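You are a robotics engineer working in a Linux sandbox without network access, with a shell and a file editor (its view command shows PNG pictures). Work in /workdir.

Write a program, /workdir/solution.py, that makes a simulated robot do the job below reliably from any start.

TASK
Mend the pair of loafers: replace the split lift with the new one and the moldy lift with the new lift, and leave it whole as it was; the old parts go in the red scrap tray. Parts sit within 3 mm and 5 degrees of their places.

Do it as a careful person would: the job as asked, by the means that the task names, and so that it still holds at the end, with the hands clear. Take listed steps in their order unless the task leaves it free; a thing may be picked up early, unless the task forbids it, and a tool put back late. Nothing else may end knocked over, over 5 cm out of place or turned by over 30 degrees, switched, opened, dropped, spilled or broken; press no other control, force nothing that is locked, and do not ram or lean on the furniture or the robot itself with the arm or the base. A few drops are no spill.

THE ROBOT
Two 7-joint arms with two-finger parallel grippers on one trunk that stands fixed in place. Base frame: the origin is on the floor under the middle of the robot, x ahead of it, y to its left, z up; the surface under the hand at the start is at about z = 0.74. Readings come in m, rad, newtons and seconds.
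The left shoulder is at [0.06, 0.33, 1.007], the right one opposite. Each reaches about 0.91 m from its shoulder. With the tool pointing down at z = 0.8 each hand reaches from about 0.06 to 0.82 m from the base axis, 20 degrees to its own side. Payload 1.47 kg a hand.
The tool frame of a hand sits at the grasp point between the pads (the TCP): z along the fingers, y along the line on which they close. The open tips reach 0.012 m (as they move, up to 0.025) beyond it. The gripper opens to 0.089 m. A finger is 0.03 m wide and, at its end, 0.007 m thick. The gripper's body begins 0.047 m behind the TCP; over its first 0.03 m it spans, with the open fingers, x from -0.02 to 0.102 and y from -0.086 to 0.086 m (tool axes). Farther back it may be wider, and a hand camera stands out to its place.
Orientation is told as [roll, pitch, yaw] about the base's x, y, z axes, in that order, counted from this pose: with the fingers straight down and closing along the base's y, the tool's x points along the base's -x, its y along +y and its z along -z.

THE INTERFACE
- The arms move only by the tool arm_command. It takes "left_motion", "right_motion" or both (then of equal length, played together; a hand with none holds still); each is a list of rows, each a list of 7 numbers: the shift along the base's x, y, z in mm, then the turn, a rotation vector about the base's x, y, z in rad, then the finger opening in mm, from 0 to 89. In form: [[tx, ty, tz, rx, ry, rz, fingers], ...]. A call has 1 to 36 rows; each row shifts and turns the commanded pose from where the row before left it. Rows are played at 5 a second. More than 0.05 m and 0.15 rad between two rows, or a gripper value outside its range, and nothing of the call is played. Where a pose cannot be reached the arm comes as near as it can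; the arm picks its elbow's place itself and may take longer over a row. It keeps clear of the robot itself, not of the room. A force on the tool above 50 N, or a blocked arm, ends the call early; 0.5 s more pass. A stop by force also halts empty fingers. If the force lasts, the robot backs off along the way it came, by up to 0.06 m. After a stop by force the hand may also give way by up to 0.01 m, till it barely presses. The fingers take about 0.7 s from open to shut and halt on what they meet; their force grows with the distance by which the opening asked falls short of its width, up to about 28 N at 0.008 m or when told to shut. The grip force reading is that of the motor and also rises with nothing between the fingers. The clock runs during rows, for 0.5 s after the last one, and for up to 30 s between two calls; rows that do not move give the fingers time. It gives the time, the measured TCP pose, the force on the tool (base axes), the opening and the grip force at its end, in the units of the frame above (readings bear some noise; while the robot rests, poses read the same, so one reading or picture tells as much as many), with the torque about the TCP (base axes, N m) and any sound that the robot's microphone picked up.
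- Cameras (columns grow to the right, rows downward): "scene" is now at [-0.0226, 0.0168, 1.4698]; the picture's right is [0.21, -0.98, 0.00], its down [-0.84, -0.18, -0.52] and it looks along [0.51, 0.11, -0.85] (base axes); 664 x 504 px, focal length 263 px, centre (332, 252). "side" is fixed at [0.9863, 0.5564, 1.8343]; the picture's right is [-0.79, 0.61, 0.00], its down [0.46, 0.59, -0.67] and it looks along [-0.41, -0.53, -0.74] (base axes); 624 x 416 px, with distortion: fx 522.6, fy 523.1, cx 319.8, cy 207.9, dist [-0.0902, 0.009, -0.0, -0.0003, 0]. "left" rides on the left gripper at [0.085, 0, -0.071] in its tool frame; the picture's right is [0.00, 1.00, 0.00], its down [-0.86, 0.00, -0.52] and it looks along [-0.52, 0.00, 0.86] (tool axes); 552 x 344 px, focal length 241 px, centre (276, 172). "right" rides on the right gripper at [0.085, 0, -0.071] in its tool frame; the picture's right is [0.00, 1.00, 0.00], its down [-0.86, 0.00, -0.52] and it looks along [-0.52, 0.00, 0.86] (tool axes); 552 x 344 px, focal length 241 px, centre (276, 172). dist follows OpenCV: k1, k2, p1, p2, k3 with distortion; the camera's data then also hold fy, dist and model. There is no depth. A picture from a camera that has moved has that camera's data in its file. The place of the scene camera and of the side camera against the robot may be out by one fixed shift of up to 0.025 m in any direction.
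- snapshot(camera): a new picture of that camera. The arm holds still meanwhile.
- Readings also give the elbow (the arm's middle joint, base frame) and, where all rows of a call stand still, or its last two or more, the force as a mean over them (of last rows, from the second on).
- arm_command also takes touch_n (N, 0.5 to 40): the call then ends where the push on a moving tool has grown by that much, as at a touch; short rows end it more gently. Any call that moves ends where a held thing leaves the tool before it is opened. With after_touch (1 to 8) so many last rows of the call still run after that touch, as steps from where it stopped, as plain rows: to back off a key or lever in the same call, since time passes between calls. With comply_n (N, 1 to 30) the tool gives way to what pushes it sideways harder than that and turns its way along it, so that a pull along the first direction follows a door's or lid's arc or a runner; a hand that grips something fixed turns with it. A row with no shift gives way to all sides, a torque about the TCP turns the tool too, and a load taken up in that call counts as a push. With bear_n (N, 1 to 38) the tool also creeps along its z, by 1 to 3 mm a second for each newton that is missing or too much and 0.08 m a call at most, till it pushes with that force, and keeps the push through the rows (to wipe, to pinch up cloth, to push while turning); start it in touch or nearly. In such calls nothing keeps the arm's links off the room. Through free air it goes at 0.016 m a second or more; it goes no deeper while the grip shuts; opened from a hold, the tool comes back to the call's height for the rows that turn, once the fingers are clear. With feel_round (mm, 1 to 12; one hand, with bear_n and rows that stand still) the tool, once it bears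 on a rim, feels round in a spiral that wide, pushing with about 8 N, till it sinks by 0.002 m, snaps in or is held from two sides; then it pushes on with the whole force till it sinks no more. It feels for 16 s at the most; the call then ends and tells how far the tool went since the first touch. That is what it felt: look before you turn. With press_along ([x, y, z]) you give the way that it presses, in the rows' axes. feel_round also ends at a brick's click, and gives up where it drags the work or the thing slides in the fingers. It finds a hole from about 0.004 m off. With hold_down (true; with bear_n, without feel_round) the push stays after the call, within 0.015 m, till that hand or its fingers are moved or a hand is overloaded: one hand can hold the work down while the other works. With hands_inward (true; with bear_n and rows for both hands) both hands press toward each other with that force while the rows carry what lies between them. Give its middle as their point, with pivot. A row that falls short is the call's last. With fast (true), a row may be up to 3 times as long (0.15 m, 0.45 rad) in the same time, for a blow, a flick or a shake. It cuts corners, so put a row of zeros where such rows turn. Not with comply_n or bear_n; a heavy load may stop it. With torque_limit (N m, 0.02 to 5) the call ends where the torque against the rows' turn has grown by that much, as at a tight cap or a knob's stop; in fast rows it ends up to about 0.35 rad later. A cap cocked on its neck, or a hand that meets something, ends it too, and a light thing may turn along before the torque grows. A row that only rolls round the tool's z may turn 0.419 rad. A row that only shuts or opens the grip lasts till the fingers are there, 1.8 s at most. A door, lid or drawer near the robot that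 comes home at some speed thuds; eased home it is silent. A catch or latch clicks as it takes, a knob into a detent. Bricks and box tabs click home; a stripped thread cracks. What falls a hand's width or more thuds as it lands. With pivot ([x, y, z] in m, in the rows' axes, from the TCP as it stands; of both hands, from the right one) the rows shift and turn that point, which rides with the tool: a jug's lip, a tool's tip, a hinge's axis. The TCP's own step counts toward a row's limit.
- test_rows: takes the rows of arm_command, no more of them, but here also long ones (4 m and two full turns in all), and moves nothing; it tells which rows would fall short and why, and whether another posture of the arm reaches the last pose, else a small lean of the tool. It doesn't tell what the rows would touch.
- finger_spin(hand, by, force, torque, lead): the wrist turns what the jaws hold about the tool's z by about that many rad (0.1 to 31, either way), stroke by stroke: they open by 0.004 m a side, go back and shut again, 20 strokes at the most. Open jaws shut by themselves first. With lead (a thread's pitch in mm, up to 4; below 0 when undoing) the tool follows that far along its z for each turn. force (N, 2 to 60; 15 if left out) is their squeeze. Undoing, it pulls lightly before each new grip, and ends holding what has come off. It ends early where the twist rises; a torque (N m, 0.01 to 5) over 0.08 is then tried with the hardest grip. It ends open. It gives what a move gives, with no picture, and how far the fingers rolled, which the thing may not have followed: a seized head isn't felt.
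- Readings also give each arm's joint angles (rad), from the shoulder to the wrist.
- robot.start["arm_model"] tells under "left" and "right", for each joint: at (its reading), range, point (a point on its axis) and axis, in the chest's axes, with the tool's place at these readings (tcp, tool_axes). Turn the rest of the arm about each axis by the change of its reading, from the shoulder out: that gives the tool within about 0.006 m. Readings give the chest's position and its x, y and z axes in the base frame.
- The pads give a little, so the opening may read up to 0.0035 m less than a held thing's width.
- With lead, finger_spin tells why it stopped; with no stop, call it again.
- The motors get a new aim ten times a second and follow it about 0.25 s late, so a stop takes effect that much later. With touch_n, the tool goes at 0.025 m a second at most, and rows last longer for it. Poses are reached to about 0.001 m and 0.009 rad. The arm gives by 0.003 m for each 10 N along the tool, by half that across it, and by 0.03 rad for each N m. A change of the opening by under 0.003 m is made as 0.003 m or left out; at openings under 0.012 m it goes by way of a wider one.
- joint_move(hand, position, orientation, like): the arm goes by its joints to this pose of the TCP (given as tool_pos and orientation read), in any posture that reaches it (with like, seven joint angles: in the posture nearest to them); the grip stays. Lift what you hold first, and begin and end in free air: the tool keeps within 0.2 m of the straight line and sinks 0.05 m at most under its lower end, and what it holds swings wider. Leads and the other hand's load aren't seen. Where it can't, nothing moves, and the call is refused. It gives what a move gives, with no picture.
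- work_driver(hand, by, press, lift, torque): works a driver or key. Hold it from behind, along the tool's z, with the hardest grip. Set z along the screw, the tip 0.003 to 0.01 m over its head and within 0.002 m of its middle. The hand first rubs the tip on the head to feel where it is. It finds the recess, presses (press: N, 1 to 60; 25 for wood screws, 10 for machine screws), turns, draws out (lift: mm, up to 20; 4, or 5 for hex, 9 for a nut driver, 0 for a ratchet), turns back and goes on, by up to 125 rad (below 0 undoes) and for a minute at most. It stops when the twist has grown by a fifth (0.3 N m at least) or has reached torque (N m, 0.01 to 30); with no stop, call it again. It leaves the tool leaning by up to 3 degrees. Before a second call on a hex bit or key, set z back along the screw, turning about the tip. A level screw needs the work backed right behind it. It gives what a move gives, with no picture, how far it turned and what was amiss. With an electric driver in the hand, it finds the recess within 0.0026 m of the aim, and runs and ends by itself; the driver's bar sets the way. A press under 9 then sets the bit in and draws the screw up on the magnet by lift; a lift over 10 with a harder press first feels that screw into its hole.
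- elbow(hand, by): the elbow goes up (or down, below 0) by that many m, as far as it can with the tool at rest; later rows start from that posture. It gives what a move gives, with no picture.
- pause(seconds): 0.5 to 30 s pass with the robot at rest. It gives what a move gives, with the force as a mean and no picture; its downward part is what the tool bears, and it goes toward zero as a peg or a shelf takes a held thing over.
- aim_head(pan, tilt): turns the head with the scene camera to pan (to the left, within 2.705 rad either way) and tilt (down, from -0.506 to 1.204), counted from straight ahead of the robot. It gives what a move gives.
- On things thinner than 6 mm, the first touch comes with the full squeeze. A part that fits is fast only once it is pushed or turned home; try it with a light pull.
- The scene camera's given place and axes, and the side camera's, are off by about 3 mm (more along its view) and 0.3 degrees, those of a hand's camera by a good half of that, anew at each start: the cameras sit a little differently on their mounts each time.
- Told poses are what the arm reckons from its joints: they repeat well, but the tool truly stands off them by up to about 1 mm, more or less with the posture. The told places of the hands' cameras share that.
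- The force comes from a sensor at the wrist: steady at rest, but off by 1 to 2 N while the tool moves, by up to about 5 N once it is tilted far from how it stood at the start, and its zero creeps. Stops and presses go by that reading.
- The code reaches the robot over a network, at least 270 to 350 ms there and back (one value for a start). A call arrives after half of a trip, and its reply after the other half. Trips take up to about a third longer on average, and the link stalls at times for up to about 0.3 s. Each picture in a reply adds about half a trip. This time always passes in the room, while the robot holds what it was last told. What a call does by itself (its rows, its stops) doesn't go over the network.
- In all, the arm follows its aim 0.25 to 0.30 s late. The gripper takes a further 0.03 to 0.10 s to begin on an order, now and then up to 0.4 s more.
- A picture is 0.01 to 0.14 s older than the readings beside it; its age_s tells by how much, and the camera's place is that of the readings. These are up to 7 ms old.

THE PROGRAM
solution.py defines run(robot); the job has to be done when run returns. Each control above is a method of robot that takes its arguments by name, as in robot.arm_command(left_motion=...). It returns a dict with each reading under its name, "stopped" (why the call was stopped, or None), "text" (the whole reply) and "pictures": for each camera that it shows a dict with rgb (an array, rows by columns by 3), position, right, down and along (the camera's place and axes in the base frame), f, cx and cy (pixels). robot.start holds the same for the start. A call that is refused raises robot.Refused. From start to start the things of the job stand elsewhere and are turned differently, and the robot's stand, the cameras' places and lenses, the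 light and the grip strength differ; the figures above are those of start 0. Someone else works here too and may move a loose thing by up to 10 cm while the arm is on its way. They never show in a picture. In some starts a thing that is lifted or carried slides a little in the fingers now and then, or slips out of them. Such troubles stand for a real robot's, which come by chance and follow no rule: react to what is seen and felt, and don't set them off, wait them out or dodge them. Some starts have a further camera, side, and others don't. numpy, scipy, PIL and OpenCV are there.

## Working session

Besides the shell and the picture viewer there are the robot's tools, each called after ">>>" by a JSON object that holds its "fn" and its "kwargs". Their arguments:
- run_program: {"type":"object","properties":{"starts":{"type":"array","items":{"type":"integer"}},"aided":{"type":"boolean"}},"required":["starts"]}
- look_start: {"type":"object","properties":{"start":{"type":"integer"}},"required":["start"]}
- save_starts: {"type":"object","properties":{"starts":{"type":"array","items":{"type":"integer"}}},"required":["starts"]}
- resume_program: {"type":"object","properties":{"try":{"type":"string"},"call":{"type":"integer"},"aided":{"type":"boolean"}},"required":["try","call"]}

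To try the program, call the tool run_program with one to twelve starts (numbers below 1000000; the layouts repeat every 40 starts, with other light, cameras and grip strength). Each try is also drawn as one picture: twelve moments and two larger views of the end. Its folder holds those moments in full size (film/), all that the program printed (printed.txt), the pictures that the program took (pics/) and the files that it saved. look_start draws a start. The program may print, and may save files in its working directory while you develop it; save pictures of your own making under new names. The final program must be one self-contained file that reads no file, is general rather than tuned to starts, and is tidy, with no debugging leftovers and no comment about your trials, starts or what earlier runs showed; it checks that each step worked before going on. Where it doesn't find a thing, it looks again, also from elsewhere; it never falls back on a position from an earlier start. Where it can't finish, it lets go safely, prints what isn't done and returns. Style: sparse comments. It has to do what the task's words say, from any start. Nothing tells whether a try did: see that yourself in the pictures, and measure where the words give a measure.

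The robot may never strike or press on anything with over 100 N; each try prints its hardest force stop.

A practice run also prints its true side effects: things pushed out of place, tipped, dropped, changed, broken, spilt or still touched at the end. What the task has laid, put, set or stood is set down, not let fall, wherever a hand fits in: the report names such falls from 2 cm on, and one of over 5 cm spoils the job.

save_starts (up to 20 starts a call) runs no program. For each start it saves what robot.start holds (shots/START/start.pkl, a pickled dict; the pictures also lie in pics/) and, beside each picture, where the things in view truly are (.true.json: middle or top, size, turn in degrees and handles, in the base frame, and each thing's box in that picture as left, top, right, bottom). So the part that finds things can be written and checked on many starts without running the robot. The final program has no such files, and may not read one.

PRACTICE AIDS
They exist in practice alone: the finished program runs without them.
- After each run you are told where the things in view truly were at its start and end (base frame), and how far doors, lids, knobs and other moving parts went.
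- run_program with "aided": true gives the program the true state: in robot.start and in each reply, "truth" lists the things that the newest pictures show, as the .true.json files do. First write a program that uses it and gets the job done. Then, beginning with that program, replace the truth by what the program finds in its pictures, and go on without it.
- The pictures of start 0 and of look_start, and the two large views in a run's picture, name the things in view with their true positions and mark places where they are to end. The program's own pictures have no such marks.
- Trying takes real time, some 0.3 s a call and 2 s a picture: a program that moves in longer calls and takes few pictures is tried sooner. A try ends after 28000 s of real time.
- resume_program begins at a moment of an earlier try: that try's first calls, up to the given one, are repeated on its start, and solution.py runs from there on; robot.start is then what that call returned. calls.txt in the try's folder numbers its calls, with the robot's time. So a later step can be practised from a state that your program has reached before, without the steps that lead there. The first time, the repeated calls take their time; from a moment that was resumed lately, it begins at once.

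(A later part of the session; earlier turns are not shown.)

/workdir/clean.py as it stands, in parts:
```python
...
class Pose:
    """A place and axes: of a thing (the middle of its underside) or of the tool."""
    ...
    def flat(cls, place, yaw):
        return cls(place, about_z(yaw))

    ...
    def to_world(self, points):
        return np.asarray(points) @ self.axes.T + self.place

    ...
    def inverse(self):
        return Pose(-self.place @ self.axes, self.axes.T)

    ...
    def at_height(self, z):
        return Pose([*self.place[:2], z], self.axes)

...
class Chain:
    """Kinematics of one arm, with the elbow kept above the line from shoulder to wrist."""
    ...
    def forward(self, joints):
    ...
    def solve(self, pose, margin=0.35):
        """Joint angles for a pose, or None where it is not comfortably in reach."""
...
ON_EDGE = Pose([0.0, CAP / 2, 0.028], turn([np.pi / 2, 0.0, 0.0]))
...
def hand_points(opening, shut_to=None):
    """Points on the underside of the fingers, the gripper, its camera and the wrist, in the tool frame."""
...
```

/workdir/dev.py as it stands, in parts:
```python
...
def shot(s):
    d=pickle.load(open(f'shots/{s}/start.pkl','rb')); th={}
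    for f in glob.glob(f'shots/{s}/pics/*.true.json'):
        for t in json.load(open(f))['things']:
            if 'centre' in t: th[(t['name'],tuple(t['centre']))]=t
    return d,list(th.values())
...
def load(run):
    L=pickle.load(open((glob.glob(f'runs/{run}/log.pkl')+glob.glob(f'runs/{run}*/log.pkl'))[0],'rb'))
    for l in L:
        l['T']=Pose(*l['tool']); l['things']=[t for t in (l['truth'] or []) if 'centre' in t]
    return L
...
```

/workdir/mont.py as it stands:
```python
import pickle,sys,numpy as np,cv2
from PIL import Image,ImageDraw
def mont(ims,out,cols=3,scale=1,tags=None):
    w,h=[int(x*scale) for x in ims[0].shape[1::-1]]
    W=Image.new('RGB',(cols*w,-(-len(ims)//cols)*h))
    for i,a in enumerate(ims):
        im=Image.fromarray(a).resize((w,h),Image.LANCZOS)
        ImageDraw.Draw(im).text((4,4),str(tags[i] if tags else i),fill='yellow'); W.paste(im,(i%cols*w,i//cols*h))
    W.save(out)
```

```bash
cd /workdir
for s in 27 14 11; do echo == $s; grep -m1 -B7 "out of reach" runs/021_start$s/trace.txt | sed -E 's/HP\([^)]*\),?//; s/ -> None//' | cut -c1-520 | tail -5; done; grep -B6 "63 N" runs/021_start11/trace.txt | sed -E 's/HP\([^)]*\),?//; s/ -> None//' | cut -c1-220 | head -9
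```

```text
== 27
 find_again(heel cap@None)  [t488 pic71]
pick_up !! Trouble the heel cap is not where it was [t488 pic71]
 plan_grip((heel cap@None),)  [t488 pic71]
   >> 495.8 None None P(0.2408,-0.1299,1.0343;-134.9) 0.0712 [ 0.2 -1.  -0.2] (['chest position: [-0.0001, -0.0, 1.0071]', 'chest axes: [[1.0, 0.0, 0.0], [0.0, 1.0, 0.0], [0.0, 0.0, 1.0]]', 'head pan, tilt: [-0.087, 1.018]'], array([ 1.342,  0.243,  0.042,  1.557, -0.377,  1.606,  2.21 ]))
 survey !! Trouble the left arm stopped on its way: out of reach [t496 pic72]
== 14
 draw_out !! Trouble the brown lift is not where it was [t464 pic68]
pick_up !! Trouble the brown lift is not where it was [t464 pic68]
 plan_grip((brown lift@None),)  [t464 pic68]
   >> 471.1 None None P(0.2384,-0.1310,1.0323;-134.9) 0.0 [-0.1  0.   0. ] (['chest position: [0.0002, -0.0002, 1.007]', 'chest axes: [[1.0, 0.0, 0.0], [0.0, 1.0, 0.0], [0.0, 0.0, 1.0]]', 'head pan, tilt: [-0.021, 0.939]'], array([ 1.351,  0.244,  0.037,  1.562, -0.375,  1.6  ,  2.215]))
 survey !! Trouble the left arm stopped on its way: out of reach [t471 pic69]
== 11
 find_again(heel cap@None)  [t708 pic106]
pick_up !! Trouble the heel cap is not where it was [t708 pic106]
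 plan_grip((heel cap@None),)  [t708 pic106]
   >> 715.4 None None P(0.2412,-0.1302,1.0359;-135.1) 0.0799 [-0.3 -0.4  0.5] (['chest axes: [[1.0, 0.0, 0.0], [0.0, 1.0, 0.0], [0.0, 0.0, 1.0]]', 'head pan, tilt: [-0.073, 1.018]', 'stops so far: 1, the hardest at 63 N'], array([ 1.358,  0.243,  0.024,  1.553, -0.375,  1.607,  2.203]))
 survey !! Trouble the left arm stopped on its way: out of reach [t715 pic107]
 find_again(heel cap@P(0.5322,0.0942,0.7400;60.4)) -> 0.0009  [t531 pic82]
 lower(0.7669,5) -> 0.0005 [-1.2  0.3  0.6] [t535 pic82]
  refine(heel cap,P(0.5322,0.0942,0.7400;60.4),0.0000,0.0060,0.0600) -> (0.4367,P(0.5327,0.0940,0.7400;60.6))  [t536 pic83]
 close(heel cap@P(0.5322,0.0942,0.7400;60.4),G(90,1.00)) -> True  [t536 pic83]
pick_up((heel cap@P(0.5322,0.0942,0.7400;60.4)),)  [t538 pic83]
 plan_place(.,.,.,0.0120,P(0.0000,0.0050,0.0280;-0.0),(left,G(-90,-2.14))) -> P(0.5315,0.1262,0.7400;45.0)  [t538 pic83]
   >> jump failed Trouble the left arm stopped on its way: stopped (left hand): the force on the tool passed its limit at 63 N (the readings are from after the stop); the commanded pose is now the measured one
   >> jump 2.5 dq 1.98 err 0.0 stopped (left hand): the force on the tool passed its limit at 63 N (the readings are from after the stop); the commanded pose is now the measured one None P(0.5468,0.0107,0.8842;156.3)
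park !! Trouble the left arm stopped on its way: stopped (left hand): the force on the tool passed its limit at 63 N (the readings are from after the stop); the commanded pose is now the measured one [t543 pic83]
```

```bash
cd /workdir && cat > t.py <<'E'
from dev import *
L=load('021_start11'); l=L[83]; d,_=shot(0)
c=Chain(d['arm_model']['left'],np.array(d['chest position']),np.array(d['chest axes']))
np.set_printoptions(precision=2,suppress=True,linewidth=160)
part=Pose.flat([.5327,.094,.74],np.radians(60.6)); grip=part.inverse()@l['T']; goal=Pose.flat([.5315,.1262,.74],np.radians(45))@ON_EDGE@grip
print(l['q'],l['T'].place,goal.place)
for z in (.85,.87,.89,.91):
    a=c.solve(l['T'].at_height(z),.1); b=c.solve(goal.at_height(z),.1); print(z,a,b)
    P=[c.forward(q)[0] for q in np.linspace(a,b,11)]
    print('  ',[ (*p.place.round(3).tolist(),round(np.degrees(p.yaw))) for p in P[1:8]]); print('  low',np.array([p.to_world(hand_points(.052))[:,2].min() for p in P])*100)
print([ (t['name'],t['centre']) for t in L[84]['things']][:4])
E
python t.py; grep -E "^(3[0-9][0-9]) 5(3[5-9]|4[0-5])" runs/021_start11/calls.txt
```

```text
[ 0.41  0.75  0.01  2.51 -0.09 -1.12 -0.01] [0.53 0.1  0.77] [0.55 0.11 0.77]
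0.85 [ 0.41  0.42  0.    2.63 -0.11 -0.91  0.01] [ 0.5   0.83  0.    1.16 -0.15  1.7  -0.26]
   [(0.556, 0.082, 0.819, 149), (0.577, 0.072, 0.793, 147), (0.592, 0.067, 0.774, 145), (0.602, 0.065, 0.762, 143), (0.606, 0.067, 0.757, 141), (0.604, 0.072, 0.76, 139), (0.597, 0.08, 0.772, 137)]
  low [82.51 79.11 76.37 74.38 73.19 72.85 73.38 74.46 76.25 78.88 82.28]
0.87 [ 0.41  0.34  0.    2.65 -0.12 -0.85  0.02] [ 0.5   0.81  0.    1.13 -0.15  1.75 -0.27]
   [(0.557, 0.083, 0.84, 149), (0.579, 0.073, 0.816, 147), (0.595, 0.068, 0.798, 145), (0.605, 0.066, 0.786, 143), (0.608, 0.068, 0.782, 141), (0.606, 0.074, 0.785, 139), (0.599, 0.081, 0.796, 137)]
  low [84.51 81.27 78.66 76.76 75.62 75.3  75.81 76.83 78.53 81.03 84.28]
0.89 [ 0.41  0.26  0.    2.67 -0.13 -0.78  0.03] [ 0.5   0.8   0.    1.09 -0.16  1.8  -0.28]
   [(0.558, 0.083, 0.862, 149), (0.581, 0.074, 0.839, 147), (0.598, 0.069, 0.822, 145), (0.608, 0.068, 0.811, 143), (0.612, 0.07, 0.807, 141), (0.609, 0.075, 0.81, 139), (0.601, 0.083, 0.82, 137)]
  low [86.51 83.45 80.98 79.18 78.11 77.81 78.3  79.25 80.85 83.21 86.28]
0.91 [ 0.4   0.18  0.    2.67 -0.14 -0.71  0.05] [ 0.5   0.79  0.    1.05 -0.16  1.85 -0.29]
   [(0.559, 0.084, 0.884, 149), (0.583, 0.075, 0.863, 148), (0.6, 0.071, 0.847, 146), (0.611, 0.07, 0.837, 144), (0.615, 0.073, 0.833, 141), (0.613, 0.078, 0.836, 139), (0.604, 0.085, 0.845, 138)]
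  low [88.51 85.65 83.34 81.65 80.65 80.37 80.84 81.72 83.2  85.4  88.28]
[('new lift', [0.637, 0.129, 0.744]), ('brown lift', [0.528, -0.038, 0.851]), ('new lift', [0.528, -0.038, 0.842]), ('brown lift', [0.392, -0.038, 0.851])]
317 536.4 s arm_command
318 536.7 s snapshot
319 538.3 s arm_command
320 540.7 s arm_command
321 543.2 s joint_move
322 545.0 s arm_command
```

```bash
cd /workdir && cat build.sh && wc -l p*.py && cat p1_base.py p2_arm.py
```

```text
cd /workdir; cat p[0-9]_*.py > clean.py
case "$1" in
final) cp clean.py solution.py;;
drop) cat clean.py dbg.py inject.py > solution.py; echo "SEED=${2:-0}" >> solution.py;;
test) cat clean.py dbg.py tests.py > solution.py; echo "TESTS='$2'; SEED=${3:-0}" >> solution.py;;
*) cat clean.py dbg.py > solution.py;;
esac
python -c "exec(open('/workdir/solution.py').read())"
  183 p1_base.py
  142 p2_arm.py
   63 p3_view.py
  137 p4_fit.py
  162 p5_find.py
  143 p6_room.py
  588 p7_job.py
 1418 total
"""Re-heel a pair of loafers: swap the bad lift of each heel for a new one and scrap the old ones."""
import copy

import cv2
import numpy as np
from scipy import ndimage
from scipy.optimize import linprog
from scipy.spatial.transform import Rotation

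UP = np.array([0.0, 0.0, 1.0])
FINGERS_DOWN = np.diag([-1.0, 1.0, -1.0])
HANDS = ("left", "right")
FREEDOMS = ("x", "y", "z", "pitch", "roll", "yaw")
TABLE = 0.74
LENS = np.array([0.085, 0.0, -0.071])
LENS_AXES = np.array([[0.0, 1.0, 0.0], [-0.8561, 0.0, -0.5168], [-0.5168, 0.0, 0.8561]])
STRETCH = 0.638
OLD = ("split lift", "moldy lift")

# A tint is lightness, warmth and greenness of the log colour; the ranges are counted from the bench top's tint.
TINT = np.array([[1 / 3, 1 / 3, 1 / 3], [1.133, 0.133, -0.867], [-0.5, 1.0, -0.5]], np.float32)
COLOURS = {
    "bench": ((-0.9, 0.2), (-0.25, 0.15), (-0.04, 0.12)),
    "dark": ((-4.0, -0.7), (-2.0, 0.0), (-0.25, 0.1)),
    "tray": ((-2.5, 0.2), (0.1, 2.5), (-1.5, -0.26)),
    "heel cap": ((-4.0, -0.65), (-2.0, -0.1), (-0.25, 0.06)),
    "brown lift": ((-2.6, -0.2), (0.3, 1.5), (-0.33, -0.03)),
    "new lift": ((-1.8, 0.5), (0.17, 1.1), (-0.05, 0.18)),
    "moldy lift": ((-2.0, 0.2), (-0.4, 0.5), (0.07, 0.5)),
    "split lift": ((-1.8, -0.05), (-0.32, 0.3), (-0.2, -0.02)),
}


class Trouble(Exception):
    """A step that could not be completed."""


def wrap(angle):
    return (angle + np.pi) % (2 * np.pi) - np.pi


def turn(vector):
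    return Rotation.from_rotvec(vector).as_matrix()


def about_z(angle):
    c, s = np.cos(angle), np.sin(angle)
    return np.array([[c, -s, 0.0], [s, c, 0.0], [0.0, 0.0, 1.0]])


def box(xs, ys, zs):
    return np.array([[x, y, z] for x in xs for y in ys for z in zs])


def mesh(xs, ys, z=0.0):
    x, y = np.meshgrid(xs, ys)
    return np.stack([x, y, np.full_like(x, z)], axis=-1)


def prism(outline, *levels):
    return np.array([[x, y, z] for z in levels for x, y in outline])


def tip_reach(opening):
    """How far the fingertips stand beyond the TCP; the fingers swing on 55 mm links."""
    return np.sqrt(0.055 ** 2 - (opening / 2 - 0.0095) ** 2) - 0.0298


class Pose:
    """A place and axes: of a thing (the middle of its underside) or of the tool."""

    def __init__(self, place, axes):
        self.place, self.axes = np.array(place, float), axes

    @classmethod
    def flat(cls, place, yaw):
        return cls(place, about_z(yaw))

    @classmethod
    def hand(cls, place, yaw, lean=0.0):
        """Fingers down, leaning about the closing line; a positive lean raises the camera."""
        return cls(place, about_z(yaw) @ FINGERS_DOWN @ turn([0.0, lean, 0.0]))

    @property
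    def yaw(self):
        return np.arctan2(-self.axes[0, 1], self.axes[1, 1])

    @property
    def lean(self):
        return np.arctan2(self.axes[2, 0], -self.axes[2, 2])

    def to_world(self, points):
        return np.asarray(points) @ self.axes.T + self.place

    def to_local(self, points):
        return (np.asarray(points) - self.place) @ self.axes

    def __matmul__(self, other):
        return Pose(self.to_world(other.place), self.axes @ other.axes)

    def inverse(self):
        return Pose(-self.place @ self.axes, self.axes.T)

    def moved(self, by):
        """Shifted and turned along and about its own axes."""
        return Pose(self.to_world(by[:3]), self.axes @ turn(by[3:]))

    def shifted(self, by):
        return Pose(self.place + by, self.axes)

    def at_height(self, z):
        return Pose([*self.place[:2], z], self.axes)

    def distance(self, other):
        return np.linalg.norm((self.place - other.place)[:2])


class Chain:
    """Kinematics of one arm, with the elbow kept above the line from shoulder to wrist."""

    def __init__(self, model, origin, axes):
        self.at = np.array(model["at"])
        self.range = np.array(model["range"])
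        self.points = np.array(model["point"]) @ axes + origin
        self.axes = np.array(model["axis"]) @ axes
        self.axes /= np.linalg.norm(self.axes, axis=1, keepdims=True)
        self.tool = Pose(np.array(model["tcp"]) @ axes + origin,
                         Rotation.from_matrix((np.array(model["tool_axes"]) @ axes).T).as_matrix())
        self.shoulder = self.points[0]
        self.sense = np.sign(self.axes[0, 2])
        self.room = max(self.sprawl(self.at) - 0.015, 0.47)

    def forward(self, joints):
        link = Pose(np.zeros(3), np.eye(3))
        points, axes = [], []
        for point, axis, step in zip(self.points, self.axes, turn(self.axes * (joints - self.at)[:, None])):
            points.append(link.to_world(point))
            axes.append(link.axes @ axis)
            link = link @ Pose(point - step @ point, step)
        return link @ self.tool, np.array(points), np.array(axes)

    def sprawl(self, joints):
        """How far the elbow's housing stands out to the side; beyond its first place there may be furniture."""
        _, points, axes = self.forward(joints)
        return -self.sense * points[3, 1] + 0.11 * abs(axes[3, 1]) + 0.045 * np.sqrt(max(0, 1 - axes[3, 1] ** 2))

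    def bearing(self, place):
        return np.arctan2(place[1] - self.shoulder[1], place[0] - self.shoulder[0])

    def stretch(self, pose):
        """Distance from the shoulder to the wrist's bend."""
        x, y, z = pose.to_local(self.shoulder)
        return np.hypot(z + 0.247, np.hypot(x, y) - 0.076)

    def within_reach(self, pose):
        """The pose, moved as far towards the shoulder or away from it as is needed to reach it."""
        outward = about_z(self.bearing(pose.place))[:, 0]
        for _ in range(200):
            if self.stretch(pose) <= STRETCH:
                break
            pose = pose.shifted(-0.001 * outward)
        options = (pose.shifted(way * outward) for way in np.arange(0, 0.15, 0.005))
        return next((option for option in options if self.solve(option, margin=0.1) is not None), pose)

    def solve(self, pose, margin=0.35):
        """Joint angles for a pose, or None where it is not comfortably in reach."""
        if not 0.17 < self.stretch(pose) <= STRETCH:
            return None
        joints = np.array([self.sense * self.bearing(pose.to_world([0, 0, -0.247])), 0.3, 0, 1.7, 0, 1.4, 0])
        joints[6] = self.sense * wrap(self.forward(joints)[0].yaw - pose.yaw)
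        free = [0, 1, 3, 4, 5, 6]
        for _ in range(60):
            tool, points, spins = self.forward(joints)
            miss = np.r_[pose.place - tool.place, 0.3 * Rotation.from_matrix(pose.axes @ tool.axes.T).as_rotvec()]
            if np.linalg.norm(miss) < 1e-4:
                joints[6] = wrap(joints[6])
                inside = np.all((joints > self.range[:, 0] + 0.05) & (joints < self.range[:, 1] - 0.05))
                easy = abs(joints[6]) < 3.1 - margin and self.sprawl(joints) < self.room - 0.03 * (margin - 0.35)
                return joints if inside and easy else None
            jac = np.c_[np.cross(spins, tool.place - points), 0.3 * spins].T[:, free]
            step = jac.T @ np.linalg.solve(jac @ jac.T + 1e-4 * np.eye(6), miss)
            joints[free] += step * min(1.0, 0.4 / np.abs(step).max())
        return None


class Arm:
    """One arm: keeps track of the commanded pose and turns goals into rows."""

    def __init__(self, robot, name):
        self.robot, self.name = robot, name
        self.state = robot.start
        self.chain = Chain(self.state["arm_model"][name], np.array(self.state["chest position"]),
                           np.array(self.state["chest axes"]))
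        self.aim = self.tool
        self.aperture = 0.089
        self.holding = False
        self.sounds = []
        self.bench_tint = None
        self.lens, self.calibrated = LENS, False
        self.idle_force = np.zeros(3)

    def read(self, what):
        return np.array(self.state[f"{self.name}_{what}"])

    @property
    def tool(self):
        return Pose(self.read("tool_pos"), Rotation.from_euler("xyz", self.read("orientation")).as_matrix() @ FINGERS_DOWN)

    @property
    def opening(self):
        return float(self.read("opening"))

    def look(self):
        view = View(self.robot.snapshot(camera=self.name)["pictures"][self.name], self.tool, self.lens, self.opening)
        if self.bench_tint is not None:
            view.tint -= self.bench_tint
        return view

    def reaches(self, pose):
        """Whether the hand can work at that pose and come straight down to it."""
        return all(self.chain.solve(pose.shifted(rise * UP)) is not None for rise in (0.1, 0.0))

    def play(self, poses, **options):
        """Pass through the poses, one row each. Returns why the arm stopped early, or None."""
        for first in range(0, len(poses), 36):
            origin, rows = self.aim, []
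            for pose in poses[first:first + 36]:
                spin = Rotation.from_matrix(pose.axes @ self.aim.axes.T).as_rotvec()
                rows.append([*(1000 * (pose.place - self.aim.place)).tolist(), *spin.tolist(), 1000 * float(self.aperture)])
                self.aim = pose
            self.state = self.robot.arm_command(**{f"{self.name}_motion": rows}, **options)
            self.sounds.append(str(self.state.get("heard")))
            stopped = self.state["stopped"] or ("out of reach" if "out of reach" in self.state["text"] else None)
            if stopped and "on the row's line" in stopped:
                line = self.aim.place - origin.place
                self.aim = origin.shifted(line * ((self.tool.place - origin.place) @ line) / max(line @ line, 1e-12))
            elif stopped:
                self.aim = self.tool
            self.check_hold()
            if stopped:
                return stopped
        return None

    def check_hold(self):
        if self.holding and self.opening < 0.045:
            self.holding = False
            raise Trouble(f"a part slipped out of the {self.name} hand")

    def shift(self, by, step=0.02, **options):
        count = max(1, int(np.ceil(np.linalg.norm(by) / step)))
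        return self.play([self.aim.shifted(by * (k + 1) / count) for k in range(count)], **options)

    def lower(self, z, force, step=0.005):
        """Go straight down to a height or a touch. Returns how far above that height the tool ends."""
        self.shift((z - self.aim.place[2]) * UP, step, touch_n=force)
        return self.tool.place[2] - z

    def fingers(self, aperture):
        self.aperture, self.idle_force = aperture, self.read("force")
        self.play([self.aim] * 4)
        return self.opening

    def go(self, goal, **options):
        """A short straight move, eased at both ends."""
        spin = Rotation.from_matrix(self.aim.axes.T @ goal.axes).as_rotvec()
        span = np.r_[self.aim.to_local(goal.place), spin]
        count = int(np.ceil(max(np.linalg.norm(span[:3]) / 0.03, np.linalg.norm(spin) / 0.12, 0.1))) + 1
        speed = np.r_[0.5, np.ones(count - 2), 0.5]
        shares = np.cumsum(speed) / speed.sum()
        stopped = self.play([self.chain.within_reach(self.aim.moved(share * span)) for share in shares], **options)
        if stopped:
            raise Trouble(f"the {self.name} arm stopped on its way: {stopped}")

    def posture(self, pose):
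        joints = self.chain.solve(self.chain.within_reach(pose), margin=0.1)
        if joints is None:
            raise Trouble(f"the {self.name} hand cannot reach {np.round(pose.place, 3)}")
        return joints

    def sweep(self, start, goal):
        """The poses that the tool passes on a swing."""
        return [self.chain.forward(joints)[0] for joints in np.linspace(self.posture(start), self.posture(goal), 30)]

    def swing(self, goal):
        """A long move; going by the joints keeps the elbow up and in."""
        joints = self.posture(goal)
        try:
            self.jump(joints)
        except self.robot.Refused:
            for stage in np.linspace(self.read("joint angles"), joints, 4)[1:]:
                self.jump(stage)

    def viewpoints(self, eye, target):
        """Poses that bring the camera near the eye point, with the target in view above the fingers, best first."""
        options = []
        inward = -about_z(self.chain.bearing(eye))[:, 0]
        for yaw in np.arange(0, 2 * np.pi, np.pi / 8):
            for lean in (0.0, 0.15, 0.3, 0.45):
                tool = Pose.hand(eye, yaw, lean).moved([*-LENS, 0, 0, 0])
                for back in (0.0, 0.03, -0.03, 0.06, -0.06, 0.1, -0.1, 0.15, 0.2):
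                    sight = target - eye - back * inward
                    askew = np.arccos(np.clip(sight @ tool.axes @ [-0.42, 0.0, 0.907] / np.linalg.norm(sight), -1, 1))
                    cost = abs(back) / 0.03 + (askew / 0.25) ** 2 + 0.7 * abs(wrap(yaw - self.aim.yaw))
                    options.append((cost, tool.shifted(back * inward)))
        options.sort(key=lambda option: option[0])
        return (tool for _, tool in options if self.chain.solve(tool) is not None)

    def jump(self, joints):
        tool = self.chain.forward(joints)[0]
        angles = Rotation.from_matrix(tool.axes @ FINGERS_DOWN).as_euler("xyz")
        self.state = self.robot.joint_move(hand=self.name, position=tool.place.tolist(), orientation=angles.tolist(),
                                           like=joints.tolist())
        self.aim = self.tool if self.state["stopped"] else tool
        self.check_hold()
        if self.state["stopped"]:
            raise Trouble(f"the {self.name} arm stopped on its way: {self.state['stopped']}")

    def rest(self):
        """Wait high in front of the shoulder, elbow in, out of the other arm's way."""
        self.jump(np.array([0.3, 0.1, 0.0, 0.9, 0.0, 1.1, 0.0]))

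    def wake(self):
        """Come over the bench, fingers down and the last joint in the middle of its range."""
        bearing = 0.5 * self.chain.sense
        self.swing(Pose.hand(self.chain.shoulder + about_z(bearing) @ [0.5, 0, 0.07], bearing + np.pi))
```

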